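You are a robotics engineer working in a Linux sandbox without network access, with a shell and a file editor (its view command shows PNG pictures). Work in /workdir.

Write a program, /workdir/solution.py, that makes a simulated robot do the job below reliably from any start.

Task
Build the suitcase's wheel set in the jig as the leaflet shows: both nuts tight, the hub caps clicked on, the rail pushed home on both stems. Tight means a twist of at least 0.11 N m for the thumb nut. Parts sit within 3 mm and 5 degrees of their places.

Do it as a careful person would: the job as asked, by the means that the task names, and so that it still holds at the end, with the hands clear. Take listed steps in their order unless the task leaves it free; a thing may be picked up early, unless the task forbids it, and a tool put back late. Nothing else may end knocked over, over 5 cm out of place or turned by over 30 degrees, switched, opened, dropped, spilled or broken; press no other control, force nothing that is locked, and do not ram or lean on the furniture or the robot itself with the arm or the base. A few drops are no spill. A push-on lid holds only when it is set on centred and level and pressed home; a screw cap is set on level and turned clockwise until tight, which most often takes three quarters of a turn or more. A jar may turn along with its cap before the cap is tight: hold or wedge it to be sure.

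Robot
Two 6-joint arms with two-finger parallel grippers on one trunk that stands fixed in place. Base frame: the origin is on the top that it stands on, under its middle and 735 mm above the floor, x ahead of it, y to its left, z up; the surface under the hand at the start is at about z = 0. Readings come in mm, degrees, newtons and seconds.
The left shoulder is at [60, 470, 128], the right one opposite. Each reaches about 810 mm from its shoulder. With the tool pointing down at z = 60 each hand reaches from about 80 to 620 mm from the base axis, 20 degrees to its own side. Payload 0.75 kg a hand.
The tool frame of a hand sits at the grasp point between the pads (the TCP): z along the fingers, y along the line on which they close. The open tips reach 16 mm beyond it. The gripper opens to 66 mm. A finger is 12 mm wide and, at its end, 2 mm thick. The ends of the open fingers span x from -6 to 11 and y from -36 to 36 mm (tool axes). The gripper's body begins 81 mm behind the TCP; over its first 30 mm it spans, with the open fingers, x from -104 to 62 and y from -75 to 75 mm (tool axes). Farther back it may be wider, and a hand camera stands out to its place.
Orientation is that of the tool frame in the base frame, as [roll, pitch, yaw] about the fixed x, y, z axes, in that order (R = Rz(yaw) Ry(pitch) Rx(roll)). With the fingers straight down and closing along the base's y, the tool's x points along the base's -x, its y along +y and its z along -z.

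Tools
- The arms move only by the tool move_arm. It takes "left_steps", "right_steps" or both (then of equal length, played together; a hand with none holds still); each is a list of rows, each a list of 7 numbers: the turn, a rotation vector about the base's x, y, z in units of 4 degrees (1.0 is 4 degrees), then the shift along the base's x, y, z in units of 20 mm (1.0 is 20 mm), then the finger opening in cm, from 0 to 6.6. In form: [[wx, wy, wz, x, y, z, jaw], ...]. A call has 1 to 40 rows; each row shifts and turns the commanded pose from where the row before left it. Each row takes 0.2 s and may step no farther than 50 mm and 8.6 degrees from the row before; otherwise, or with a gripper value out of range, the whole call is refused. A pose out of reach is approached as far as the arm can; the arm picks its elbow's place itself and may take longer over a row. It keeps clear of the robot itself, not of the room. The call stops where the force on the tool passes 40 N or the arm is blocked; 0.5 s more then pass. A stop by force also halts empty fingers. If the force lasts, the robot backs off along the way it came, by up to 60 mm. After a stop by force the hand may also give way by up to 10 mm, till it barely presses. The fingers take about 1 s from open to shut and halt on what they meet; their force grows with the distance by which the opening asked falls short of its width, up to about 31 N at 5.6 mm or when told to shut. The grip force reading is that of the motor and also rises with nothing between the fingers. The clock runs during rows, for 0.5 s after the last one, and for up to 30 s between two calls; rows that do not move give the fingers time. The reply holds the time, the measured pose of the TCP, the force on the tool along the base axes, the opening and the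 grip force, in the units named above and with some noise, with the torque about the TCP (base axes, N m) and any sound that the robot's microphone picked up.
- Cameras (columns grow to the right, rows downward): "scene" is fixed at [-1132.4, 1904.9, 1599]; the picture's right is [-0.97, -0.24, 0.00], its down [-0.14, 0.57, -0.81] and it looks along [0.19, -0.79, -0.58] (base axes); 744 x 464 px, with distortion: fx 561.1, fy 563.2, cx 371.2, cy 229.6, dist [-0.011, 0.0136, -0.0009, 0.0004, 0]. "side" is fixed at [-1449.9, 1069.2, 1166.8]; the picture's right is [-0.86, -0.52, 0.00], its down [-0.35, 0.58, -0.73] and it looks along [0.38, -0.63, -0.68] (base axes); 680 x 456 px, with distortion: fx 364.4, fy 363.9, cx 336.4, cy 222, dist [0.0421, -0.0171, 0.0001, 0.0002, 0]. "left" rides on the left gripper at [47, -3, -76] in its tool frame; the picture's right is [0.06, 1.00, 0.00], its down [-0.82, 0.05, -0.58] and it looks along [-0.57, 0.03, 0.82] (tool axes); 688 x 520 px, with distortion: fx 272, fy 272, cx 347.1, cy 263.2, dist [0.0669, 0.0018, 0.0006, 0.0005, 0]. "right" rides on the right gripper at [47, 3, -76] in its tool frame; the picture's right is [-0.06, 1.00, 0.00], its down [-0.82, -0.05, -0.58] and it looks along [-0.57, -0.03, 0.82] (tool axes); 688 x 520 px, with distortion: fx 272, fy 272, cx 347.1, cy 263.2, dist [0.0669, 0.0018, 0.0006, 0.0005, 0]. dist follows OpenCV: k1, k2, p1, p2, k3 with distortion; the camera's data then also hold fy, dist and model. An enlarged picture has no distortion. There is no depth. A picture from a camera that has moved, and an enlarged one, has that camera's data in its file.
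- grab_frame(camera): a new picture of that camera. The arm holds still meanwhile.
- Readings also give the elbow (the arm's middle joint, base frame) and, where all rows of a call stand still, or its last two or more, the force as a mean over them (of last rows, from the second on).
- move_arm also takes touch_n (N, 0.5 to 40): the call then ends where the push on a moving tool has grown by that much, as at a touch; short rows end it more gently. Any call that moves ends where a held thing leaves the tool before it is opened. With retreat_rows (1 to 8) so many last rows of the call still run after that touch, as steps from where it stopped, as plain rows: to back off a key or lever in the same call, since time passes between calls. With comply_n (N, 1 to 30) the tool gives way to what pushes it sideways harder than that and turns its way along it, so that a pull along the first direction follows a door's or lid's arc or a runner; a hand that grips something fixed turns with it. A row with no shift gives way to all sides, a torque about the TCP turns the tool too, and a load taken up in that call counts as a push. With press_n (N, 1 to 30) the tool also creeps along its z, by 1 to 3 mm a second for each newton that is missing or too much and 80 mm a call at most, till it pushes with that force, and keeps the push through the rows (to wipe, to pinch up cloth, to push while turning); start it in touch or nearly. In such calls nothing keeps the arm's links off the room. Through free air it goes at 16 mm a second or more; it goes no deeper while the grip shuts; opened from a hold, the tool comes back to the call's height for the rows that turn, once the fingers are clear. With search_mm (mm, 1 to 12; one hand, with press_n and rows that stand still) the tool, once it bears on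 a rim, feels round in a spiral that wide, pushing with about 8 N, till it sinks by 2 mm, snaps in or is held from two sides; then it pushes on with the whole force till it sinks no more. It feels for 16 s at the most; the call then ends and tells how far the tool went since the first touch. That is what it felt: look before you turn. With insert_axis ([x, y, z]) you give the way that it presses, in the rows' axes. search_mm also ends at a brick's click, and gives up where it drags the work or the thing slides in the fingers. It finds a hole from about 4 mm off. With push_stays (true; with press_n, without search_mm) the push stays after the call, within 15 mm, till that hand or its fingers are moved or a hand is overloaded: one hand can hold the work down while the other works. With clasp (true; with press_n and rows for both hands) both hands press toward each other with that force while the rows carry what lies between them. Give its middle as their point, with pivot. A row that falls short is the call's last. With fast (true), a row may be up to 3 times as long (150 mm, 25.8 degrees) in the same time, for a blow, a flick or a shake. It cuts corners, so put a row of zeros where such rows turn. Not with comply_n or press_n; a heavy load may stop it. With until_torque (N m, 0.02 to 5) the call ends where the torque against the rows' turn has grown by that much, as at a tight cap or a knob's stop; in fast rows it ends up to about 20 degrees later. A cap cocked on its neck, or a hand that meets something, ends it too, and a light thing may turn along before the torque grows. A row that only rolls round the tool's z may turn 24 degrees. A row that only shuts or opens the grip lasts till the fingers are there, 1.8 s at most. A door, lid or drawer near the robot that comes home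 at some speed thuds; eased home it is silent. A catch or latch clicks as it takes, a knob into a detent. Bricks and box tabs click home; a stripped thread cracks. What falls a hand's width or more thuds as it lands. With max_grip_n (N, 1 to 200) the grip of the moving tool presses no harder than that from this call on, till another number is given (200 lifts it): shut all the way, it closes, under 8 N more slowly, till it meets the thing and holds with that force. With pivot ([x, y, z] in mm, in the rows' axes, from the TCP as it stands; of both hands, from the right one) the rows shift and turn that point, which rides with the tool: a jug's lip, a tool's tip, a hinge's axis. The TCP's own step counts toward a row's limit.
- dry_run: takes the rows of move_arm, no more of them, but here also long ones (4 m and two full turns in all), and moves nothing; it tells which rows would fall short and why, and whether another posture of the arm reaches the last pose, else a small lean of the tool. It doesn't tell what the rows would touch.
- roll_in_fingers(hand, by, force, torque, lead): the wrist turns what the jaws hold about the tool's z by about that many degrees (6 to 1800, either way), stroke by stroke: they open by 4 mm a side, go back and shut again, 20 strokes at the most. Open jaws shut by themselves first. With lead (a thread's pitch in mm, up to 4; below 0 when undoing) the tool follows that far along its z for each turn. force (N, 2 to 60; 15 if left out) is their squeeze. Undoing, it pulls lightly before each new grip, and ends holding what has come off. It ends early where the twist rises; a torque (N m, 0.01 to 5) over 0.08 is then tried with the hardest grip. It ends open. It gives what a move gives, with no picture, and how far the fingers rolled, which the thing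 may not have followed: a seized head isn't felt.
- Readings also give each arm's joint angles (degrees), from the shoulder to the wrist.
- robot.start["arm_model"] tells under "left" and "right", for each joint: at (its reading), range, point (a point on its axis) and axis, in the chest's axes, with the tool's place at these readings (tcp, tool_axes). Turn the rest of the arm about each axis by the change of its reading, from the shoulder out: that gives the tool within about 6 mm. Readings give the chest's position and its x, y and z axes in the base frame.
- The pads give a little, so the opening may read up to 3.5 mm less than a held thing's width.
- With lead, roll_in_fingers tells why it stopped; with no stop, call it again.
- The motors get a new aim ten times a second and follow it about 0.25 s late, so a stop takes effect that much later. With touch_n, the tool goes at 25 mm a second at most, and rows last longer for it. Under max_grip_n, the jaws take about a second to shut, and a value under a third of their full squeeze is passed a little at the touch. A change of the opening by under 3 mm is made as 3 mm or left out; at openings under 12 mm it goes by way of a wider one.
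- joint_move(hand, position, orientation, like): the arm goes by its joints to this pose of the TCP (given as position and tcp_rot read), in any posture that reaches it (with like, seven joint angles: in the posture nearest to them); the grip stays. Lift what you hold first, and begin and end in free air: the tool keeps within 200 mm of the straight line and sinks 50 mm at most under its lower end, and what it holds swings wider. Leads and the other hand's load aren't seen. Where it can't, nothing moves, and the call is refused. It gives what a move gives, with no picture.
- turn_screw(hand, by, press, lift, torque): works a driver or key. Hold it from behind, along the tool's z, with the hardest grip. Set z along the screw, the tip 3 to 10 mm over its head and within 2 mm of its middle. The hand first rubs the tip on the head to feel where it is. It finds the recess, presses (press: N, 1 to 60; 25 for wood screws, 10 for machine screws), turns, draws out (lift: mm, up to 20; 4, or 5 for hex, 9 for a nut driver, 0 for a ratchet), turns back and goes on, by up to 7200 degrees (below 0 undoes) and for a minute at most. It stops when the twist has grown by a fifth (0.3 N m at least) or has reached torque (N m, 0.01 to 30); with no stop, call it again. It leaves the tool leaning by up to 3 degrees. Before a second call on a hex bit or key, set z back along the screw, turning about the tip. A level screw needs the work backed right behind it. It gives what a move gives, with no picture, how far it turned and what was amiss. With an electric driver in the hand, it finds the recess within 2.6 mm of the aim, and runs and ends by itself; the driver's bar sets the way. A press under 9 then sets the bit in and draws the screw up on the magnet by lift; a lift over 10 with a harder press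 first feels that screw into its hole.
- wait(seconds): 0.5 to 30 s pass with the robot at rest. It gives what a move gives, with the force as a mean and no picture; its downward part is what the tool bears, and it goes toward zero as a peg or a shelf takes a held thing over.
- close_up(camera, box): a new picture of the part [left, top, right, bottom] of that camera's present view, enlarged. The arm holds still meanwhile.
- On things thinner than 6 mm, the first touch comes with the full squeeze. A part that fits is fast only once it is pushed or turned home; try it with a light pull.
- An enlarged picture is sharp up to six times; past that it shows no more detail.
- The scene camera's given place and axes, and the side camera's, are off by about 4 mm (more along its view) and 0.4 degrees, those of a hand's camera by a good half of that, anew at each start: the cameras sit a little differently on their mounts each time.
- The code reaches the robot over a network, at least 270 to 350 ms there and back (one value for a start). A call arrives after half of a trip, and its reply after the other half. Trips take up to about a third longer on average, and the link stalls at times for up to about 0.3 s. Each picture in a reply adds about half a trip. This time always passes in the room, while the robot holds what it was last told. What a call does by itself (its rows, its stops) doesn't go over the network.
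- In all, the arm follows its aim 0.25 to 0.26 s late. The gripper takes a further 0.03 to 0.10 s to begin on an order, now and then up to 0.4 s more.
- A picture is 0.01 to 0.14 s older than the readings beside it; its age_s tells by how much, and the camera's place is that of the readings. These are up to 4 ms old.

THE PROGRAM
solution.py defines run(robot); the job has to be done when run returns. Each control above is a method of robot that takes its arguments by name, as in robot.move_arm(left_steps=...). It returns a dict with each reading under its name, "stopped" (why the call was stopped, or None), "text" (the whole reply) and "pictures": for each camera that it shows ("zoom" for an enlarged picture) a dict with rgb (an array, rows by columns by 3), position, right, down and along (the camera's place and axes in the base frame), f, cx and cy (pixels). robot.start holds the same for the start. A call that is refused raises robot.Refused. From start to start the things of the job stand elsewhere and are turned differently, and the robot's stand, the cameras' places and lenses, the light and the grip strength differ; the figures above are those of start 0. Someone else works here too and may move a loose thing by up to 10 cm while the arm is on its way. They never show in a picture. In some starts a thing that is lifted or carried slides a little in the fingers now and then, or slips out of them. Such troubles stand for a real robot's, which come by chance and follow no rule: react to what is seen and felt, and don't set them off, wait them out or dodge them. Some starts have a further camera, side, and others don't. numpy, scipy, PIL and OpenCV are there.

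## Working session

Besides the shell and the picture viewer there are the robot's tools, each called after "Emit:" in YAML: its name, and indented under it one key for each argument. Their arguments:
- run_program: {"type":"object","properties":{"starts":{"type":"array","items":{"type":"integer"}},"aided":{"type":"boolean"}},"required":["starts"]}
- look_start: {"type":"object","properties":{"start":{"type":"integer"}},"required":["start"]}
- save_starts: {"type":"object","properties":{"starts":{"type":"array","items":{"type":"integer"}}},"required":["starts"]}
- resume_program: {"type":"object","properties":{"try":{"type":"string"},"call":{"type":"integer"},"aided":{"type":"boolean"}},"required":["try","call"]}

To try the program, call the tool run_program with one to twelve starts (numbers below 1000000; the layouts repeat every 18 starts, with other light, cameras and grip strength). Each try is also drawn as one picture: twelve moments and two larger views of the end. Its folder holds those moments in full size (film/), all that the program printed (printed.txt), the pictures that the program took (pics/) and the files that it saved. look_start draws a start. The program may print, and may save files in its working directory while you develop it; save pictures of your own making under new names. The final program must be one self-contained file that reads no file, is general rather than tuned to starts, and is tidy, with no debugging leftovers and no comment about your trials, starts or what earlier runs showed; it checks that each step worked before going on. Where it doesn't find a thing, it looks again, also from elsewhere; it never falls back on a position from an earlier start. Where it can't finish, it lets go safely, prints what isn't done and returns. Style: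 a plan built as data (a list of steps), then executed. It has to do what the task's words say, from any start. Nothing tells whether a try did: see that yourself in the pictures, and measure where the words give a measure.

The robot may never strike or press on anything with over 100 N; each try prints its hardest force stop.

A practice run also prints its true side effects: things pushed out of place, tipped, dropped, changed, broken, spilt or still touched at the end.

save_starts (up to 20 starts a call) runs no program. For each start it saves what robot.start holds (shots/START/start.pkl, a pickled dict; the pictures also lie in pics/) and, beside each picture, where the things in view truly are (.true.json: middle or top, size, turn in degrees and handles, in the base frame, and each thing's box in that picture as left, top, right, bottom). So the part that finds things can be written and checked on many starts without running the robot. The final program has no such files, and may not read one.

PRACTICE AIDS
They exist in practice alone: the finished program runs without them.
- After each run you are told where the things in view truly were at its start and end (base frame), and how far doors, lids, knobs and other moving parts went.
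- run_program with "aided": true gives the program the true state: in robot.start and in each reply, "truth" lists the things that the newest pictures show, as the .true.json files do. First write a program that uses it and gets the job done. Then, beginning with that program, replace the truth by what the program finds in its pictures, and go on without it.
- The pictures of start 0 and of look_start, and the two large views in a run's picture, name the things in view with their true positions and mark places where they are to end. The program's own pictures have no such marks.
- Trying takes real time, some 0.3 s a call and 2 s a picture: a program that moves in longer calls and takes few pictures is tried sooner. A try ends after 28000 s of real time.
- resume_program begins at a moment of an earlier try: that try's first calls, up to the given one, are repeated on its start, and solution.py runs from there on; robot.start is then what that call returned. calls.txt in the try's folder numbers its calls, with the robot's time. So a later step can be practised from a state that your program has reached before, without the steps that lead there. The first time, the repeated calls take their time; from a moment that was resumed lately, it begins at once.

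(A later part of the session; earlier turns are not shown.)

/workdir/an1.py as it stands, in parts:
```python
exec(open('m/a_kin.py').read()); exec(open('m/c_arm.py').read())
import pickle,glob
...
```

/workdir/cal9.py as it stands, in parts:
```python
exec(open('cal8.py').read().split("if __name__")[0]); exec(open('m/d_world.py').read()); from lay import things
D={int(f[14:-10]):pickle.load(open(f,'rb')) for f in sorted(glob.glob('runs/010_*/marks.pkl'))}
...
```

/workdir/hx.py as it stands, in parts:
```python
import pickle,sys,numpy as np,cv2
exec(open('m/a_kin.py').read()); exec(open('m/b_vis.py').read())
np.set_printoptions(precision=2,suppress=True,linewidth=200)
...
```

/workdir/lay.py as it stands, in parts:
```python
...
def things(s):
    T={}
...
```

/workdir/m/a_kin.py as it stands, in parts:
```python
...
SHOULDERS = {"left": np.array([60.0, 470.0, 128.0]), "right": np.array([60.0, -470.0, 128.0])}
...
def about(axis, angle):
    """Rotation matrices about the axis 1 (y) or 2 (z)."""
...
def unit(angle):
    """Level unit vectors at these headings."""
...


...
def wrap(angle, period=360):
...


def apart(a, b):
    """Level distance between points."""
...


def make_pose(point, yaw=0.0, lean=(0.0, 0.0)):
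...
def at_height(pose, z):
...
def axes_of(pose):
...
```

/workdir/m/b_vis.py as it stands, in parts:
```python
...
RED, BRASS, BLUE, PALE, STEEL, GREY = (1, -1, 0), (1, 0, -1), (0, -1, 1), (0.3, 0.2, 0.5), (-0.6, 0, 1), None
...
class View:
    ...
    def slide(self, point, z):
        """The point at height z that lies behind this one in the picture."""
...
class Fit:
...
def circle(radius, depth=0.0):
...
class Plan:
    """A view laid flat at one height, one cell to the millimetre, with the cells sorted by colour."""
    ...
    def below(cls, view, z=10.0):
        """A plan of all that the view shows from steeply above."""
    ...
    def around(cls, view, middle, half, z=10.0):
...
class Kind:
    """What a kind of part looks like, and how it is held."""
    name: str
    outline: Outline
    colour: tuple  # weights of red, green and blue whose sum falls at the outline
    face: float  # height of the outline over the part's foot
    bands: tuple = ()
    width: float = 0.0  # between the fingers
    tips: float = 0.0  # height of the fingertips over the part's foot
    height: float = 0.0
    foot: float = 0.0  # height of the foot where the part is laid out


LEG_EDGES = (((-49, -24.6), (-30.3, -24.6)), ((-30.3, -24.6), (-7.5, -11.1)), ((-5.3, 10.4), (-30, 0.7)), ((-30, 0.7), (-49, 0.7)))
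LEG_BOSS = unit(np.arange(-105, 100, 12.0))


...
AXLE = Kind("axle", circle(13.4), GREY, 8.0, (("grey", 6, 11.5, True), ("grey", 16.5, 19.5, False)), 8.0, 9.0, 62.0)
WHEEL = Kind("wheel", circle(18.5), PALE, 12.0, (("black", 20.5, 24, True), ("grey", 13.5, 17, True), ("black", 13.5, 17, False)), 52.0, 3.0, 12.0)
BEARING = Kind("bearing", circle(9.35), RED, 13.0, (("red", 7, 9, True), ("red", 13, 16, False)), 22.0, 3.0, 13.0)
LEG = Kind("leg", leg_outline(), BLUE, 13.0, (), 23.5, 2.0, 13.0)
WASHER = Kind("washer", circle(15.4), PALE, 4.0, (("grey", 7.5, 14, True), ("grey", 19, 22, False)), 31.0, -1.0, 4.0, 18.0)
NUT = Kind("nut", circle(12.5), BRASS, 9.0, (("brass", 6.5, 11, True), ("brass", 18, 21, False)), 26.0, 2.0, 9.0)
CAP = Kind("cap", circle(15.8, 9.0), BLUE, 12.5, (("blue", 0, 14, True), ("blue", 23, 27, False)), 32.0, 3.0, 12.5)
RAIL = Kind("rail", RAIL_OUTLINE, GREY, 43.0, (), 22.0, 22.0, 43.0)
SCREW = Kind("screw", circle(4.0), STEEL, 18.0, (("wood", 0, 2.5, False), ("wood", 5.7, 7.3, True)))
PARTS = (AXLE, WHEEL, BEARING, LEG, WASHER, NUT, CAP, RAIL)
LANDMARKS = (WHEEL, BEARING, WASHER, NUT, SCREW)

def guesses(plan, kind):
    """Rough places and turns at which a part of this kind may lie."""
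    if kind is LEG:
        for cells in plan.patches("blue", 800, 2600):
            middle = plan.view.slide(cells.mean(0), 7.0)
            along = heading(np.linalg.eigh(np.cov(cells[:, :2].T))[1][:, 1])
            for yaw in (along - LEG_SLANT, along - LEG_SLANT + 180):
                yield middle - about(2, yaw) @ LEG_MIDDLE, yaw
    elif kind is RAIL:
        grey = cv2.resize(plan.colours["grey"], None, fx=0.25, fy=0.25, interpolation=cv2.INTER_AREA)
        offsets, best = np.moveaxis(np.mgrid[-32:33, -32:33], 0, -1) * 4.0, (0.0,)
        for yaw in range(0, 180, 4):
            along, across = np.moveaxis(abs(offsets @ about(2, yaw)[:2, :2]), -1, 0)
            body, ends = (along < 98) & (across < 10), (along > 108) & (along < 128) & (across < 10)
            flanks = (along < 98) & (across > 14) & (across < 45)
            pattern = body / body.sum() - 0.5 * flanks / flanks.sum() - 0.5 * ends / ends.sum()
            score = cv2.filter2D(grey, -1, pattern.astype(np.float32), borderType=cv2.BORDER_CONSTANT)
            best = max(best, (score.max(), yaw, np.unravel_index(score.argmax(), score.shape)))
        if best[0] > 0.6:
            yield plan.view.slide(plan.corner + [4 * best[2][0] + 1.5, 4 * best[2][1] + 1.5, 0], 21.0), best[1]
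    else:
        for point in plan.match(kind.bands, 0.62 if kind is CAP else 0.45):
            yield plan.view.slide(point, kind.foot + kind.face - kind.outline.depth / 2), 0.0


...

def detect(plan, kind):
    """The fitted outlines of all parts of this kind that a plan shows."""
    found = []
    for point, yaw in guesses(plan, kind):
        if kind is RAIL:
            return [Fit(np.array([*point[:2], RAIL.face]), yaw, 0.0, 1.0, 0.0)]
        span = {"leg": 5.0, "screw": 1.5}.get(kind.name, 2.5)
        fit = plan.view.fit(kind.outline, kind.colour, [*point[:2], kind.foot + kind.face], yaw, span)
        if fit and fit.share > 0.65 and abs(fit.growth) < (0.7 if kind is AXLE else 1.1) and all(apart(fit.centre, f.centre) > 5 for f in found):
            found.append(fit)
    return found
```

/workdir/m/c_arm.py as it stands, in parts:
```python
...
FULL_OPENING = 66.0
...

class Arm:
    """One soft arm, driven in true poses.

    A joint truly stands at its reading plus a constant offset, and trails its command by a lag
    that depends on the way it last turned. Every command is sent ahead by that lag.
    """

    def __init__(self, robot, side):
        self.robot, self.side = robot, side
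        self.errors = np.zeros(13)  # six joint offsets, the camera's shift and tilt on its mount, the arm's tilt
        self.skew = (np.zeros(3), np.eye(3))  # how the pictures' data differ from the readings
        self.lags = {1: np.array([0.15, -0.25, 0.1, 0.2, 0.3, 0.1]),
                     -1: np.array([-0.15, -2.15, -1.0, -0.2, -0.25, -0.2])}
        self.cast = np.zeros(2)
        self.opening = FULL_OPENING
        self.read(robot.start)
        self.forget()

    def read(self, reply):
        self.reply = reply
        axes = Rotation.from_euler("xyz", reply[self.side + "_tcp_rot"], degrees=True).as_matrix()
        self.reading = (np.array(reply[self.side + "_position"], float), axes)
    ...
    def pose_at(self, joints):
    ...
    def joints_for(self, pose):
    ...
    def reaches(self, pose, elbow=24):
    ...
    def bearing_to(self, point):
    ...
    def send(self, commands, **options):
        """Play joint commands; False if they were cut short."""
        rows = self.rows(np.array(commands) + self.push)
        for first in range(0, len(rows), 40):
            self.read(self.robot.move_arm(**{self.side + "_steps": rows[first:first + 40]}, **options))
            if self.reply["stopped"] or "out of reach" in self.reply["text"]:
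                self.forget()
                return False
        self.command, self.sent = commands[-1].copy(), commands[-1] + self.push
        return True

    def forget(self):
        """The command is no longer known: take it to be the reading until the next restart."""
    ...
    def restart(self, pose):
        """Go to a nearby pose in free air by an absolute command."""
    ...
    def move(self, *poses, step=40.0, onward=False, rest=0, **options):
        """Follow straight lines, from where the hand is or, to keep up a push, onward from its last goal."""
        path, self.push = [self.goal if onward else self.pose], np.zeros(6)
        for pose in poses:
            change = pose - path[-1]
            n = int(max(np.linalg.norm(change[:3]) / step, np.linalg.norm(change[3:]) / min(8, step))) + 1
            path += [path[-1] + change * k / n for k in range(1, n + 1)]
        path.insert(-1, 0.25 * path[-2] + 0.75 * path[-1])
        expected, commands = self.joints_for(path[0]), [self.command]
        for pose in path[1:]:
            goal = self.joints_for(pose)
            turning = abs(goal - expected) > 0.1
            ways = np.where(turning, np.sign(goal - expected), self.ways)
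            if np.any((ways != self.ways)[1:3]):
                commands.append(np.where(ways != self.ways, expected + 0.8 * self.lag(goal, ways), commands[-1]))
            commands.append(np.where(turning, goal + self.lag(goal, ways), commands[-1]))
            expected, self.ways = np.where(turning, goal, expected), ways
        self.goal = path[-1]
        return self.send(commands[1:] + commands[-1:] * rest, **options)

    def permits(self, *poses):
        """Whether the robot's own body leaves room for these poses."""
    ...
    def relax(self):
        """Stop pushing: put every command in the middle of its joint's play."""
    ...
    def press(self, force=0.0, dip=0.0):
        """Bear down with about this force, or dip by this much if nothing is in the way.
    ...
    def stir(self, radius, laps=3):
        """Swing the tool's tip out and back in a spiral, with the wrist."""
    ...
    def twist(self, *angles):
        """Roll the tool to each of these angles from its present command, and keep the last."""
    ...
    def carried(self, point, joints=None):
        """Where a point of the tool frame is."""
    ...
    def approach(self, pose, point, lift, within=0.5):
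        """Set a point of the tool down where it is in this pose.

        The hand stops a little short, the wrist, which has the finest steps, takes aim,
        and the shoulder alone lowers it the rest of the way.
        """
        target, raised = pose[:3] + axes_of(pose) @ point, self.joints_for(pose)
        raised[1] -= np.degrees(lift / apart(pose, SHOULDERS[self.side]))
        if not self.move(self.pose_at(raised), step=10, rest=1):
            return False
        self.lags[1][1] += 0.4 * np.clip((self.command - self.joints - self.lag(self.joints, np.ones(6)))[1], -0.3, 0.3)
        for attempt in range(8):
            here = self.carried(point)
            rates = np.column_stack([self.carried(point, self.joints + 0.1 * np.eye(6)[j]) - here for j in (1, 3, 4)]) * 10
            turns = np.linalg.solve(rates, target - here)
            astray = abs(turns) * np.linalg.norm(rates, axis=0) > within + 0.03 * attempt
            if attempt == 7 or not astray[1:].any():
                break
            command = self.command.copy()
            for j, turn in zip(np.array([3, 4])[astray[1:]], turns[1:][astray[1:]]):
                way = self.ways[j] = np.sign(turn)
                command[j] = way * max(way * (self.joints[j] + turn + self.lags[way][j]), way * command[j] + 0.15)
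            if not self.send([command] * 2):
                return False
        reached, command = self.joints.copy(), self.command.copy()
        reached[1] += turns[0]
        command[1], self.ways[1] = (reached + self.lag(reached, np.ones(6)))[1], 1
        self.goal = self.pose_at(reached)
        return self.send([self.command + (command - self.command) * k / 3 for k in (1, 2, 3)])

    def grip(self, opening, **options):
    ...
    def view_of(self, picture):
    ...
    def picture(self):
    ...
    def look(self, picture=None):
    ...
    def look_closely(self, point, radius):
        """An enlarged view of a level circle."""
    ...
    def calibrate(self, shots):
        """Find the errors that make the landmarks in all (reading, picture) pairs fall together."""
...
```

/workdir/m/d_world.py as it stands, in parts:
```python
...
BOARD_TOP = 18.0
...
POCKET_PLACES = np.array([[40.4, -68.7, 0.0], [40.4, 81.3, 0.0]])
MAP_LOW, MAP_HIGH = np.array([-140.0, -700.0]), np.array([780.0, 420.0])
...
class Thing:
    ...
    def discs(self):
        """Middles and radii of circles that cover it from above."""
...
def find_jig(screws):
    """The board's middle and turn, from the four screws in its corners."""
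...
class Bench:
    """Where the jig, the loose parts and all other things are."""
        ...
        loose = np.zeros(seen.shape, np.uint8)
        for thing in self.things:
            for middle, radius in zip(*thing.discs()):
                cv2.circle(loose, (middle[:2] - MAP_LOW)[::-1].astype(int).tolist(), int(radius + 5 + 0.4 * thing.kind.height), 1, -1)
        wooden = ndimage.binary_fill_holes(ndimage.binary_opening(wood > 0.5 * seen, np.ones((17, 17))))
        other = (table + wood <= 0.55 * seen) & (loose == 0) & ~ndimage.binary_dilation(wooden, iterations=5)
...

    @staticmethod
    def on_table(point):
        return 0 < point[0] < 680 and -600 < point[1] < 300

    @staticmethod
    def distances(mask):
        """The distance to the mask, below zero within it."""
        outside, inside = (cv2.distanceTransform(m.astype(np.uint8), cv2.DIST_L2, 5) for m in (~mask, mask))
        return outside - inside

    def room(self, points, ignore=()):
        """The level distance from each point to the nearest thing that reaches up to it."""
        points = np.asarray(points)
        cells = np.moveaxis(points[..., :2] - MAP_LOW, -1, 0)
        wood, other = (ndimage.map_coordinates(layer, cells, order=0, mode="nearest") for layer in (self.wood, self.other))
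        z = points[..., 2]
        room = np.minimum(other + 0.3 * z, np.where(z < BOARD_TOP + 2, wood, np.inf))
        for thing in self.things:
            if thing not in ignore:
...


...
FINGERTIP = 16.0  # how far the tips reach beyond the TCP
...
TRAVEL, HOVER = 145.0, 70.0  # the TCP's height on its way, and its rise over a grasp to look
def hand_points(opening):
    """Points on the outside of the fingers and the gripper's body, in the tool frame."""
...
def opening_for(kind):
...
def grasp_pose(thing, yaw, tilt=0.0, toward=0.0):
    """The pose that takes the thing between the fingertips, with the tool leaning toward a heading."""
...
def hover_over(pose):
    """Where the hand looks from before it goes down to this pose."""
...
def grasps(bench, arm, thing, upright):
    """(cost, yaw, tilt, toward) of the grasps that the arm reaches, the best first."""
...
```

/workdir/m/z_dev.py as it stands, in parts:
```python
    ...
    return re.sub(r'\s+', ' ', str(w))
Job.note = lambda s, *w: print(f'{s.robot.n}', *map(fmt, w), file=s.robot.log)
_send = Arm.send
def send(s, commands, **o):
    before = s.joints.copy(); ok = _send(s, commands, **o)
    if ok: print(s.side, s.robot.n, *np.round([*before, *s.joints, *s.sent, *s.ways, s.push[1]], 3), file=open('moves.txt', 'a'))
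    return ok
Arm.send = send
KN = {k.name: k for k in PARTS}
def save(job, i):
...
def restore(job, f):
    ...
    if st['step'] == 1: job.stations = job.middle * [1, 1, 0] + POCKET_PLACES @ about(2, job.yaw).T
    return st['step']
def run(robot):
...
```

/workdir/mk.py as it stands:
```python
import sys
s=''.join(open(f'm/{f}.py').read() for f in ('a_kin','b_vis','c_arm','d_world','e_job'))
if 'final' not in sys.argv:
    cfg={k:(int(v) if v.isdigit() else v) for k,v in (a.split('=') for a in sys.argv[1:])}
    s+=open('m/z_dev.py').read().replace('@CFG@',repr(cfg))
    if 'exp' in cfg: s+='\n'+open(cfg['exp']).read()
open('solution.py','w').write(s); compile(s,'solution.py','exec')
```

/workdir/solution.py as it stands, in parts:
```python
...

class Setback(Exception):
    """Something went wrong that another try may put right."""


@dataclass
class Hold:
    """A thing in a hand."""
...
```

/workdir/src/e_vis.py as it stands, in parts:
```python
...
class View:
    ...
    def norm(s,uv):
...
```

```bash
cd /workdir && python - <<'EOF'
s=open('m/c_arm.py').read()
s=s.replace('''class Arm:
    """One soft arm''','''class Setback(Exception):
    """Something went wrong that another try may put right."""


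class Arm:
    """One soft arm''')
s=s.replace('''        """Play joint commands; False if they were cut short."""''','''        """Play joint commands."""''')
s=s.replace('''                self.forget()
                return False
        self.command, self.sent = commands[-1].copy(), commands[-1] + self.push
        return True
''','''                self.forget()
                raise Setback(f"the {self.side} arm stopped short: {self.reply['stopped'] or 'out of reach'}")
        self.command, self.sent = commands[-1].copy(), commands[-1] + self.push
''')
s=s.replace('return self.send(','self.send(')
s=s.replace('''        if not self.move(self.pose_at(raised), step=10, rest=1):
            return False
''','''        self.move(self.pose_at(raised), step=10, rest=1)
''')
s=s.replace('''            if not self.send([command] * 2):
                return False
''','''            self.send([command] * 2)
''')
s=s.replace('''        self.opening = FULL_OPENING
        self.read(robot.start)''','''        self.opening, self.hold = FULL_OPENING, None
        self.read(robot.start)''')
open('m/c_arm.py','w').write(s)

s=open('m/b_vis.py').read()
s=s.replace('def guesses(plan, kind):','def guesses(plan, kind, level):')
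s=s.replace('plan.view.slide(cells.mean(0), 7.0)','plan.view.slide(cells.mean(0), level + 7)')
s=s.replace('4 * best[2][1] + 1.5, 0], 21.0)','4 * best[2][1] + 1.5, 0], level + 21)')
s=s.replace('plan.view.slide(point, kind.foot + kind.face','plan.view.slide(point, level + kind.face')
s=s.replace('''def detect(plan, kind):
    """The fitted outlines of all parts of this kind that a plan shows."""
    found = []
    for point, yaw in guesses(plan, kind):
        if kind is RAIL:
            return [Fit(np.array([*point[:2], RAIL.face])''','''def detect(plan, kind, level=None):
    """The fitted outlines of all parts of this kind that a plan shows, standing at this level."""
    found, level = [], kind.foot if level is None else level
    for point, yaw in guesses(plan, kind, level):
        if kind is RAIL:
            return [Fit(np.array([*point[:2], level + RAIL.face])''')
s=s.replace('[*point[:2], kind.foot + kind.face], yaw, span)','[*point[:2], level + kind.face], yaw, span)')
s=s.replace('''PARTS = (AXLE''','''STACK = Kind("castor", circle(26.0), GREY, 0.0, (), 54.0, 0.0, 76.0)
PARTS = (AXLE''')
open('m/b_vis.py','w').write(s)

s=open('m/d_world.py').read()
s=s.replace('''    def room(self, points, ignore=()):
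        """The level distance from each point to the nearest thing that reaches up to it."""
        points = np.asarray(points)
        cells = np.moveaxis(points[..., :2] - MAP_LOW, -1, 0)
        wood, other = (ndimage.map_coordinates(layer, cells, order=0, mode="nearest") for layer in (self.wood, self.other))
        z = points[..., 2]
''','''    @staticmethod
    def read(layer, points):
        cells = np.clip(points[..., :2] - MAP_LOW, 0, np.array(layer.shape) - 1).astype(int)
        return layer[cells[..., 0], cells[..., 1]]

    def level(self, point):
        """The height of what a part at this place stands on."""
        return BOARD_TOP if self.read(self.wood, point) < 0 else 0.0

    def room(self, points, ignore=()):
        """The level distance from each point to the nearest thing that reaches up to it."""
        wood, other, z = self.read(self.wood, points), self.read(self.other, points), points[..., 2]
''')
open('m/d_world.py','w').write(s)
EOF
cat > m/e_job.py <<'EOF'
# ---------------------------------------------------------------- moving parts about

SURVEY = {
    "left": [(260, 220, 250, -15, 0, 20), (210, 230, 250, -15, -10, 20), (240, 20, 250, 15, -10, 20),
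             (310, 100, 250, 30, -10, 20), (370, 120, 250, 0, -10, 20), (410, 120, 250, 0, -20, 20),
             (470, 130, 250, 60, -20, -10), (350, 80, 150, 10, 0, -20), (260, 60, 140, 30, 15, 0),
             (200, 40, 130, -10, -15, -10), (240, 0, 150, -60, 0, 15), (330, 20, 150, -110, -15, 0),
             (330, 60, 130, -150, 0, -10)],
    "right": [(330, -430, 250, 15, -20, 20), (310, -430, 250, 0, -10, 20), (100, -250, 250, -15, 10, 10),
              (150, -200, 250, 15, -10, 20), (220, -90, 250, 15, 10, 20), (310, -90, 250, 135, -20, -20),
              (250, -200, 250, 105, -20, 0), (100, -330, 250, 105, -20, -10), (330, -420, 250, 105, -20, -20),
              (460, -310, 250, 120, -20, -20), (470, -180, 250, 120, -20, -20), (380, -130, 150, 120, -10, -15),
              (260, -120, 150, 90, 15, 0), (330, -60, 130, 10, 10, -15), (420, -240, 140, 60, 0, -20),
              (260, -240, 140, -30, 20, 20), (400, -340, 150, -60, -20, 0), (300, -330, 160, -100, 0, 15),
              (400, -280, 120, 0, 0, 0), (400, -110, 120, 0, 0, 0), (330, -220, 260, 0, -20, -20), (250, -20, 110, 60, 0, 0)]}
PARKING = {"left": make_pose((280, 380, 300), -20), "right": make_pose((300, -420, 230), 10)}


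@dataclass
class Hold:
    """A thing in a hand."""
    thing: Thing
    foot: np.ndarray  # in the tool frame
    yaw: float  # the thing's turn less the tool's
    pitch: float  # the tool's lean about its y at which the thing is level

    def pose_for(self, foot, yaw):
        """The pose, at this turn of the tool, that puts the thing's foot there."""
        pose = make_pose(foot, yaw, self.pitch * unit(yaw - 90)[:2])
        pose[:3] -= axes_of(pose) @ self.foot
        return pose


class Handler:
    """Finds loose parts, takes them and carries them, with one arm at a time."""

    def __init__(self, robot):
        self.robot = robot
        self.arms = {side: Arm(robot, side) for side in ("left", "right")}
        self.arm = self.busy = self.arms["right"]
        self.missing = []

    def note(self, *words):
        pass

    # -- getting about

    def high(self, arm, pose, z=TRAVEL):
        """This pose at travelling height, drawn in toward the shoulder as far as need be."""
        pose = at_height(pose, max(z, pose[2]))
        while arm.joints_for(pose)[2] < 28:
            pose[:3] -= 4 * unit(arm.bearing_to(pose))
        return pose

    def rise(self, arm):
        here = arm.pose
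        if here[2] < TRAVEL - 10:
            clear = here + [*(-min(HOVER, TRAVEL - here[2]) * axes_of(here)[:, 2]), 0, 0, 0]
            arm.move(self.high(arm, clear, 0), self.high(arm, clear), step=25)
        if arm.lost:
            arm.restart(self.high(arm, arm.pose + [0, 0, 5, 0, 0, 0]))

    def travel(self, arm, pose):
        """Go to a pose over the top of everything, with the other arm out of the way."""
        if arm is not self.busy:
            self.park(self.busy)
        self.busy = arm
        if apart(arm.pose, pose) > 12 or abs(arm.pose[3] - pose[3]) > 12 or arm.lost:
            self.rise(arm)
            arm.move(self.high(arm, pose), pose, rest=1)
        else:
            arm.move(pose, step=25, rest=1)

    def park(self, arm):
        self.rise(arm)
        parking = PARKING[arm.side]
        over = self.high(arm, (arm.pose + parking) / 2, parking[2])
        arm.move(self.high(arm, arm.pose, 220), over, parking)

    # -- the survey

    def survey(self):
        pictures, marks = {}, {}
        for side, arm in self.arms.items():
            arm.restart(self.high(arm, arm.pose, 300))
        for side, arm in self.arms.items():
            shots = []
            for pose in SURVEY[side]:
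                self.travel(arm, np.array(pose, float))
                shots.append((arm.reading, arm.picture()))
            *marks[side], misfit = arm.calibrate(shots)
            pictures[side] = [picture for _, picture in shots]
            self.note("calibrated", side, len(marks[side][0]), misfit, arm.errors)
        self.align_arms(marks)
        plans = {side: [Plan.below(self.arms[side].view_of(p)) for p in pictures[side]] for side in pictures}
        jig = find_jig([fit for plan in plans["right"] for fit in detect(plan, SCREW)])
        if jig is None:
            raise Setback("the jig was not found")
        self.middle, self.yaw = jig
        self.stations = self.middle * [1, 1, 0] + POCKET_PLACES @ about(2, self.yaw).T
        self.bench = Bench(plans["right"] + plans["left"])
        self.bench.things += [Thing(STACK, station.copy()) for station in self.stations]
        self.note("jig", self.middle, self.yaw, [(t.kind.name, *t.foot[:2].round().tolist()) for t in self.bench.things])

    def align_arms(self, marks):
        """Turn each arm's world about its shoulder until the landmarks that both saw fall together."""
        def swung(side, angle):
            shoulder = SHOULDERS[side][:2]
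            return (marks[side][1] - shoulder) @ about(2, angle)[:2, :2].T + shoulder

        angles = np.zeros(2)
        for gate in (40, 15, 5):
            near = apart(swung("left", angles[0])[:, None], swung("right", angles[1])[None]) < gate
            i, j = np.nonzero(near & (marks["left"][0][:, None] == marks["right"][0]))
            angles = least_squares(lambda a: np.append(swung("left", a[0])[i] - swung("right", a[1])[j], 0.3 * a),
                                   angles, loss="soft_l1").x
        self.arms["left"].errors[0] += angles[0]
        self.arms["right"].errors[0] += angles[1]
        self.note("aligned", angles, len(i))

    # -- finding loose parts

    def sight(self, plan, thing):
        """Update a loose thing from a plan; how far it has moved, or None if it does not show."""
        kind, others = thing.kind, [t for t in self.bench.things if t is not thing]
        fits = [fit for level in (0, BOARD_TOP) for fit in detect(plan, kind, level)
                if self.bench.level(fit.centre) == level and all(apart(fit.centre, t.foot) > 15 for t in others)]
        if not fits:
            return None
        fit = min(fits, key=lambda f: apart(f.centre, thing.foot))
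        moved = apart(fit.centre, thing.foot)
        thing.foot, thing.yaw = fit.centre - [0, 0, kind.face], fit.yaw
        self.note("sight", kind.name, thing.foot, moved, fit.growth, fit.share)
        return moved

    def search(self, thing):
        """Look for a thing from the survey's poses, beginning near where it last was."""
        lookouts = [(self.arms[side], np.array(pose, float)) for side in SURVEY for pose in SURVEY[side]]
        lookouts.sort(key=lambda look: apart(look[1][:3] + look[1][2] * axes_of(look[1])[:, 2], thing.foot)
                      + 60 * (look[0] is not self.busy))
        for arm, pose in lookouts:
            arm.opening = FULL_OPENING
            self.travel(arm, pose)
            if self.sight(Plan.below(arm.look()), thing) is not None:
                return
        raise Setback(f"a {thing.kind.name} cannot be found")

    def still_there(self, arm, thing):
        """Look at a thing from where the hand is; if it has gone, find it again."""
        yaw = thing.yaw
        moved = self.sight(Plan.around(arm.look(), thing.foot, 150, thing.foot[2] + thing.kind.face), thing)
        if moved is None:
            self.search(thing)
        return moved is not None and moved < 10 and (thing.kind is not LEG or abs(wrap(thing.yaw - yaw)) < 8)

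    def next_loose(self, kind):
        loose = [t for t in self.bench.things if t.kind is kind]
        if not loose:
            loose = [Thing(kind, self.middle.copy())]
            self.search(loose[0])
            self.bench.things += loose
        return min(loose, key=lambda t: (not t.fitted, apart(t.foot, SHOULDERS["right"])))

    # -- taking and leaving them

    def choose_grasp(self, thing, upright):
        arms = [self.arm] if upright else self.arms.values()
        options = sorted((grasp[0] + (0.5 if arm is not self.busy else 0), arm.side, *grasp[1:])
                         for arm in arms for grasp in grasps(self.bench, arm, thing, upright))
        for cost, side, *grasp in options[:25]:
            arm, pose = self.arms[side], grasp_pose(thing, *grasp)
            if upright and cost > 6:
                break
            cramped = min(apart(pose, (0, 0)), apart(pose, SHOULDERS[side])) < 240
            if not cramped or arm.permits(self.high(arm, arm.pose), self.high(arm, hover_over(pose)), hover_over(pose), pose):
                self.note("grasp", thing.kind.name, side, cost, np.array(grasp))
                return arm, grasp
        return None, None

    def pick(self, thing, upright=True):
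        """Take a thing and tell with which arm; None if there is no grasp, or no upright one for the right hand."""
        for _ in range(4):
            arm, grasp = self.choose_grasp(thing, upright)
            if arm is None:
                return None
            yaw, arm.opening = thing.yaw, FULL_OPENING
            self.travel(arm, hover_over(grasp_pose(thing, *grasp)))
            if self.still_there(arm, thing):
                if thing.kind is LEG:
                    grasp[0] += wrap(thing.yaw - yaw)
                self.close_on(arm, thing, grasp_pose(thing, *grasp))
                self.bench.things.remove(thing)
                return arm
        raise Setback(f"a {thing.kind.name} keeps moving")

    def close_on(self, arm, thing, pose):
        kind = thing.kind
        arm.opening = opening_for(kind)
        back = -np.append(axes_of(pose)[:, 2], [0, 0, 0])
        arm.move(pose + max(kind.height - kind.tips + 6, 12) * back, step=20)
        arm.approach(pose, np.array([0, 0, FINGERTIP]), 5)
        self.note("at grasp", arm.pose - pose)
        if arm.pose[2] - pose[2] > 3.5:
            raise Setback(f"the fingers did not get down round the {kind.name}")
        arm.grip(0)
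        self.note("gap", arm.gap, arm.pose - pose)
        if not kind.fits(arm.gap):
            raise Setback(f"the {kind.name} is not in the fingers")
        axes = axes_of(arm.pose)
        foot = (thing.foot - arm.pose[:3]) @ axes
        arm.hold = Hold(thing, foot * [1, 0, 1], thing.yaw - arm.pose[3], np.degrees(np.arcsin(-axes[2, 0])))
        self.check_hold(arm)

    def check_hold(self, arm):
        """Measure where the thing sits in the fingers."""
        hold, kind = arm.hold, arm.hold.thing.kind
        if not kind.fits(arm.gap):
            raise Setback(f"the {kind.name} has slipped out")
        outline, colour, face = kind.outline, kind.colour, kind.face
        view = arm.look_closely(arm.carried(hold.foot) + [0, 0, face], np.linalg.norm(outline.points, axis=1).max() + 8)
        guess = arm.carried(hold.foot) + [0, 0, face]
        fit = view.fit(outline, colour, guess, arm.pose[3] + hold.yaw, 3.0)
        self.note("hold", kind.name, hold.foot, "z", guess[2] - face, fit and ((fit.centre - guess), fit.yaw - arm.pose[3] - hold.yaw, fit.growth, fit.share))
        if fit and fit.share > 0.35:
            hold.foot = (fit.centre - [0, 0, face] - arm.pose[:3]) @ axes_of(arm.pose)
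            hold.yaw = fit.yaw - arm.pose[3]

    def let_go(self, arm):
        thing = arm.hold.thing
        thing.foot, thing.yaw = arm.carried(arm.hold.foot), arm.pose[3] + arm.hold.yaw
        arm.relax()
        arm.grip(thing.kind.width + 12)
        arm.hold = None
        return thing

    def set_down(self, arm):
        """Put a held thing on a free spot where the right hand can work on it upright."""
        hold, thing, options = arm.hold, arm.hold.thing, []
        spots = np.moveaxis(np.mgrid[120:520:12, -500:110:12, :1], 0, -1).reshape(-1, 3).astype(float)
        room, reach = self.bench.room(spots + [0, 0, 2]), apart(spots, SHOULDERS["right"])
        fine = (room > (WHEEL if thing.kind is BEARING else thing.kind).width / 2 + 8) & (reach > 260) & (reach < 530) & (apart(spots, (0, 0)) > 170)
        costs = apart(spots, arm.pose) / 300 - np.minimum(room, 60) / 15
        for spot, cost in sorted(zip(spots[fine].tolist(), costs[fine]), key=lambda option: option[1]):
            for turn in (0, -25, 25, -50, 50, -90, 90, -140, 140):
                yaw = arm.bearing_to(spot) + turn + (180 if hold.pitch < -3 else 0)
                pose = hold.pose_for(spot, arm.bearing_to(spot) + wrap(yaw - arm.bearing_to(spot)))
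                if arm.reaches(pose, 32) and arm.reaches(hover_over(pose), 28):
                    middles, radii = Thing(thing.kind, np.array(spot), yaw + hold.yaw).discs()
                    hand = pose[:3] + hand_points(opening_for(thing.kind)) @ axes_of(pose).T
                    tight = max(0, 14 - (self.bench.room(middles) - radii).min()) + max(0, 8 - self.bench.room(hand).min())
                    options.append((cost + tight + abs(turn) / 100, spot, pose.tolist()))
            if len(options) > 150:
                break
        if not options:
            raise Setback("there is no free spot")
        cost, spot, pose = min(options)
        pose = np.array(pose)
        self.note("set down", spot, cost, pose)
        self.travel(arm, hover_over(pose))
        arm.move(pose + [0, 0, 10, 0, 0, 0], step=20)
        arm.move(pose - [0, 0, 1.5, 0, 0, 0], step=5)
        self.bench.things.append(self.let_go(arm))
        thing.foot[2] = 0

    def bring_in(self, thing):
        """Ferry a thing to where the right hand can work on it upright."""
        arm = self.pick(thing, upright=False)
        if arm is None:
            raise Setback(f"a {thing.kind.name} is out of reach")
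        self.set_down(arm)

    def fetch(self, thing):
        """Take a thing upright in the right hand."""
        for _ in range(3):
            if self.pick(thing):
                return self.arm.hold
            self.bring_in(thing)
        raise Setback(f"a {thing.kind.name} cannot be taken")

    def recover(self):
        """Empty the working hand, and find what has slipped out of it."""
        arm = self.busy
        if arm.hold and arm.hold.thing.kind.fits(arm.gap):
            arm.relax()
            self.set_down(arm)
        arm.grip(max(arm.gap + 12, 30))
        self.rise(arm)
        if arm.hold:
            thing, thing.foot, arm.hold = arm.hold.thing, arm.pose[:3] * [1, 1, 0], None
            self.search(thing)
            self.bench.things.append(thing)


EOF
cat > m/f_build.py <<'EOF'
# ---------------------------------------------------------------- building

AXLE_FOOT = 12.0  # heights of each part's foot in the finished set
AXLE_TIP = AXLE_FOOT + AXLE.height
LOWER_WHEEL, LEG_SEAT, UPPER_WHEEL, WASHER_SEAT, NUT_SEAT, CAP_SEAT = 20.0, 33.0, 46.0, 59.0, 63.0, 63.0


class Job(Handler):
    """The steps of the build, all done with the right hand."""

    def attempt(self, action, arguments, tries=5):
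        for left in reversed(range(tries)):
            try:
                if left < tries - 1:
                    self.recover()
                return action(self, *arguments)
            except Setback as setback:
                self.note("SETBACK", setback)
                if not left:
                    raise

    def height(self):
        return self.arm.carried(self.arm.hold.foot)[2]

    def engage(self, place, rim, yaws, stir=0.0):
        """Set the held thing on a rim, trying each turn of the tool, until it goes a little way in."""
        arm, hold, kind = self.arm, self.arm.hold, self.arm.hold.thing.kind
        for attempt, yaw in enumerate(yaws):
            target = np.array([*place[:2], rim - 0.5]) + (attempt > 1 and not stir) * unit(180 + 100 * (attempt - 2))
            self.travel(arm, hold.pose_for([*target[:2], rim + 20], yaw))
            self.check_hold(arm)
            if kind is LEG:
                yaw += wrap(self.yaw - hold.yaw - yaw)
            arm.approach(hold.pose_for(target, yaw), hold.foot, 5)
            self.note("engaged", arm.carried(hold.foot) - target)
            arm.press(dip=5)
            self.note("dipped", arm.carried(hold.foot) - target)
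            if stir and self.height() > rim - 2.5:
                arm.stir(stir)
                self.note("stirred", arm.carried(hold.foot) - target)
            if kind is AXLE:
                for angles in ((11,), (-11, -22), (11,)):
                    if self.height() > rim - 4.5:
                        arm.press(dip=8)
                        arm.twist(*angles)
                        self.note("twisted", arm.carried(hold.foot) - target)
            if self.height() < rim - (4.5 if kind is AXLE else 2.5):
                return
            arm.relax()
            arm.move(hold.pose_for([*target[:2], rim + 20], yaw), step=8)
        raise Setback(f"the {kind.name} does not go in")

    def sink(self, foot, force=0.0, step=5.0):
        """Go straight on down to this height of the foot and bear on it; how much too high the foot stays."""
        arm = self.arm
        arm.move(at_height(arm.goal, foot - (axes_of(arm.goal) @ arm.hold.foot)[2]), step=step, onward=True)
        if force:
            arm.press(force)
        self.feel("sunk", foot)
        return self.height() - foot

    def feel(self, what, foot):
        arm = self.arm
        self.note(what, foot, "excess", self.height() - foot, "off", (arm.pose - arm.goal)[[0, 1, 3, 4, 5]], "e", arm.sent - arm.joints,
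                  np.array(arm.reply.get("right_mean force", arm.reply["right_contact_force"])).round(), arm.gap)

    def inspect(self, kind, place, foot, yaw=0.0):
        """Where a part's foot is, from two views; None if it does not show."""
        arm, centre = self.arm, np.array([*place[:2], foot + kind.face])
        arm.opening = FULL_OPENING
        above = make_pose((*place[:2], max(centre[2] + 30, AXLE_TIP + FINGERTIP + 10)), arm.pose[3])
        arm.move(at_height(arm.pose, above[2]), step=15)
        system, sums = np.zeros((3, 3)), np.zeros(3)
        for shift in (-10, 38):
            arm.move(above + [*shift * unit(above[3]), 0, 0, 0], step=25, rest=2)
            view = arm.look_closely(centre, np.linalg.norm(kind.outline.points, axis=1).max() + 10)
            fit = view.fit(kind.outline, kind.colour, centre, yaw, 4.0)
            self.note("view", kind.name, fit and (fit.centre - centre, fit.yaw - yaw, fit.growth, fit.share))
            if fit is None or fit.share < 0.3:
                return None
            ray = (fit.centre - view.place) / np.linalg.norm(fit.centre - view.place)
            across = np.eye(3) - np.outer(ray, ray)
            system, sums = system + across, sums + across @ view.place
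        fit.centre = np.linalg.solve(system, sums) - [0, 0, kind.face]
        self.note("inspect", kind.name, fit.centre - [*place[:2], foot])
        return fit

    def seat_axle(self, station):
        self.fetch(self.next_loose(AXLE))
        self.engage(self.stations[station], BOARD_TOP, self.yaw + np.array([0, 30, 15, 45, 0, 30, 15, 45]), stir=3)
        self.sink(AXLE_FOOT, 4)
        self.let_go(self.arm)
        fit = self.inspect(AXLE, self.stations[station], AXLE_FOOT)
        self.stations[station, :2] = fit.centre[:2]

    def slide_on(self, kind, station, seat):
        arm, hold = self.arm, self.fetch_wheel() if kind is WHEEL else self.fetch(self.next_loose(kind))
        yaw = self.yaw
        if kind is LEG:
            yaw = 40 + wrap(self.yaw - hold.yaw - 40)
        self.engage(self.stations[station], AXLE_TIP, [yaw] * 6)
        for foot in np.append(np.arange(AXLE_TIP - 12, seat + 6, -14), seat + 1):
            if self.sink(foot) > 4:
                arm.stir(2, 2)
                self.feel("stirred", foot)
        self.let_go(arm)
        fit = self.inspect(BEARING if kind is WHEEL else kind, self.stations[station], seat, self.yaw)
        self.stations[station, :2] = fit.centre[:2]

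    def grasp_over(self, bearing):
        """The turn of the tool at which a wheel can be pressed over a bearing where it stands, or None."""
        wheel = Thing(WHEEL, bearing.foot)
        self.bench.things.remove(bearing)
        roomy = self.bench.room(bearing.foot) > WHEEL.width / 2 + 4 and bearing.foot[2] < 2
        grasp = self.choose_grasp(wheel, True)[1] if roomy else None
        self.bench.things.append(bearing)
        return grasp and grasp[0]

    def fetch_wheel(self):
        """Take a wheel and press it down over a bearing."""
        arm, bearing = self.arm, self.next_loose(BEARING)
        if self.grasp_over(bearing) is None:
            self.bring_in(bearing)
        hold = self.fetch(self.next_loose(WHEEL))
        for _ in range(3):
            yaw = self.grasp_over(bearing)
            if yaw is None:
                raise Setback("there is no room round the bearing")
            self.travel(arm, hold.pose_for(bearing.foot + 40 * unit(yaw) + [0, 0, 50], yaw))
            moved = self.sight(Plan.around(arm.look(), bearing.foot, 150, BEARING.face), bearing)
            if moved is None:
                raise Setback("a bearing is not where it was")
            if moved < 8:
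                break
        self.engage(bearing.foot, BEARING.height, [yaw] * 4, stir=1.5)
        self.sink(3)
        for force in (6, 12, 18, 24):
            arm.press(force)
            self.feel(f"pressed {force}", 0)
        arm.relax()
        self.bench.things.remove(bearing)
        arm.move(at_height(arm.pose, arm.pose[2] + 12), step=6)
        self.check_hold(arm)
        top = arm.carried(hold.foot) + [0, 0, BEARING.face]
        view = arm.look_closely(top, 28)
        fit = view.fit(BEARING.outline, BEARING.colour, top, 0.0, 4.0)
        self.note("bearing in wheel", fit and ((fit.centre - top) @ about(2, arm.pose[3]), fit.growth, fit.share))
        return hold

    def screw_nut(self, station):
        arm = self.arm
        self.fetch(self.next_loose(NUT))
        self.engage(self.stations[station], AXLE_TIP + 3, [self.yaw + 40] * 3)
        self.sink(AXLE_TIP - 2, 4)
        arm.hold = None
        for _ in range(4):
            arm.read(self.robot.roll_in_fingers(hand="right", by=1800, force=15, torque=0.2, lead=1.25))
            self.note("rolled", arm.pose, arm.gap)
            if "twist" in arm.reply["text"]:
                break
        arm.forget()
        arm.opening = arm.gap
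        self.inspect(NUT, self.stations[station], NUT_SEAT)

    def click_cap(self, station):
        arm = self.arm
        self.fetch(self.next_loose(CAP))
        self.engage(self.stations[station], NUT_SEAT + NUT.height, [self.yaw] * 3)
        self.sink(CAP_SEAT + 2)
        for force in (6, 12, 18, 24):
            arm.press(force)
            self.feel(f"pressed {force}", CAP_SEAT)
        self.let_go(arm)
        self.inspect(CAP, self.stations[station], CAP_SEAT)


BOTH = (0, 1)
PLAN = [("survey the bench", Job.survey, ())]
PLAN += [(f"axle {n + 1} in its pocket", Job.seat_axle, (n,)) for n in BOTH]
PLAN += [(f"lower wheel {n + 1}", Job.slide_on, (WHEEL, n, LOWER_WHEEL)) for n in BOTH]
PLAN += [(f"leg {n + 1}", Job.slide_on, (LEG, n, LEG_SEAT)) for n in BOTH]
PLAN += [(f"upper wheel {n + 1}", Job.slide_on, (WHEEL, n, UPPER_WHEEL)) for n in BOTH]
PLAN += [(f"washer {n + 1}", Job.slide_on, (WASHER, n, WASHER_SEAT)) for n in BOTH]
PLAN += [(f"thumb nut {n + 1}", Job.screw_nut, (n,)) for n in BOTH]
PLAN += [(f"hub cap {n + 1}", Job.click_cap, (n,)) for n in BOTH]


def run(robot):
    job = Job(robot)
    for name, action, arguments in PLAN:
        action(job, *arguments)
EOF
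python - <<'EOF'
s=open('/workdir/m/b_vis.py').read()
s=s.replace('''    foot: float = 0.0  # height of the foot where the part is laid out
''','''    foot: float = 0.0  # height of the foot where the part is laid out

    def fits(self, gap):
        """Whether fingers this far apart hold such a part."""
        return -5 < gap - self.width < 2
''')
open('/workdir/m/b_vis.py','w').write(s)
s=open('/workdir/mk.py').read().replace("'e_job')","'e_job','f_build')"); open('/workdir/mk.py','w').write(s)
s=open('/workdir/m/z_dev.py').read()
s=s.replace("Job.note =","Handler.note =").replace("ok = _send(s, commands, **o)\n    if ok: print","_send(s, commands, **o)\n    print").replace("    return ok\n","")
s=s.replace("KN = {k.name: k for k in PARTS}","KN = {k.name: k for k in PARTS + (STACK,)}")
s=s.replace("    return st['step']","    if not any(t.kind is STACK for t in job.bench.things): job.bench.things += [Thing(STACK, p.copy()) for p in job.stations]\n    return st['step']")
open('/workdir/m/z_dev.py','w').write(s)
EOF
python mk.py resume=runs/020_start0/state3.pkl.gz
```

```text
(no output)
```

Emit:
resume_program:
  try: "020_start0"
  call: 145
  aided: true

```text
start 0: the program ran to its end; ended at 1261 s after 836 calls; force stops 0; side effects: wheel bearing01 is still touched; picture: runs/023_start0/film.png
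truly, at the start (base frame, mm): wheel axle middle [218.0, -242.0, 31.0], turned -92.0 degrees; wheel bearing middle [515.0, 189.0, 7.0], turned -99.0 degrees; suitcase wheel middle [609.0, 58.0, 6.0], turned 13.0 degrees; wheel bearing middle [273.0, 148.0, 7.0], turned -6.0 degrees; suitcase wheel middle [147.0, -38.0, 6.0], turned -86.0 degrees; castor leg middle [363.0, 32.0, 7.0], turned -95.0 degrees; wheel washer middle [428.0, -366.0, 20.0], turned -103.0 degrees; wheel axle middle [541.0, -476.0, 31.0], turned 143.0 degrees; wheel bearing middle [455.0, -194.0, 7.0], turned 115.0 degrees; suitcase wheel middle [227.0, 38.0, 6.0], turned 140.0 degrees; suitcase wheel middle [467.0, -89.0, 6.0], turned -60.0 degrees; castor leg middle [127.0, 65.0, 7.0], turned 6.0 degrees; wheel washer middle [414.0, -426.0, 20.0], turned -103.0 degrees; castor rail middle [110.0, -256.0, 22.0], turned 77.0 degrees; thumb nut middle [302.0, -342.0, 5.0], turned 116.0 degrees; hub cap middle [467.0, -493.0, 6.0], turned 48.0 degrees
truly, at the end (base frame, mm): wheel axle middle [375.0, -244.0, 43.0], turned -150.0 degrees; wheel bearing middle [270.0, 15.0, 7.0], turned -133.0 degrees; suitcase wheel middle [201.0, 21.0, 6.0], turned -39.0 degrees; wheel bearing middle [247.0, 25.0, 7.0], turned -18.0 degrees; suitcase wheel middle [374.0, -244.0, 26.0], turned -171.0 degrees; castor leg middle [342.0, -101.0, 40.0], turned -90.0 degrees; wheel washer middle [428.0, -366.0, 20.0], turned -103.0 degrees; wheel axle middle [375.0, -94.0, 43.0], turned 150.0 degrees; wheel bearing middle [455.0, -195.0, 7.0], turned 114.0 degrees; suitcase wheel middle [374.0, -93.0, 26.0], turned 64.0 degrees; wheel bearing middle [186.0, -45.0, 7.0], turned -4.0 degrees; suitcase wheel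 middle [380.0, -244.0, 48.0], turned -103.0 degrees; castor leg middle [342.0, -251.0, 40.0], turned -90.0 degrees; wheel washer middle [414.0, -426.0, 20.0], turned -103.0 degrees; castor rail middle [110.0, -256.0, 22.0], turned 77.0 degrees; thumb nut middle [302.0, -342.0, 5.0], turned 116.0 degrees
FAILED 8 upper wheel 2 Setback('the fingers did not get down round the wheel')
```

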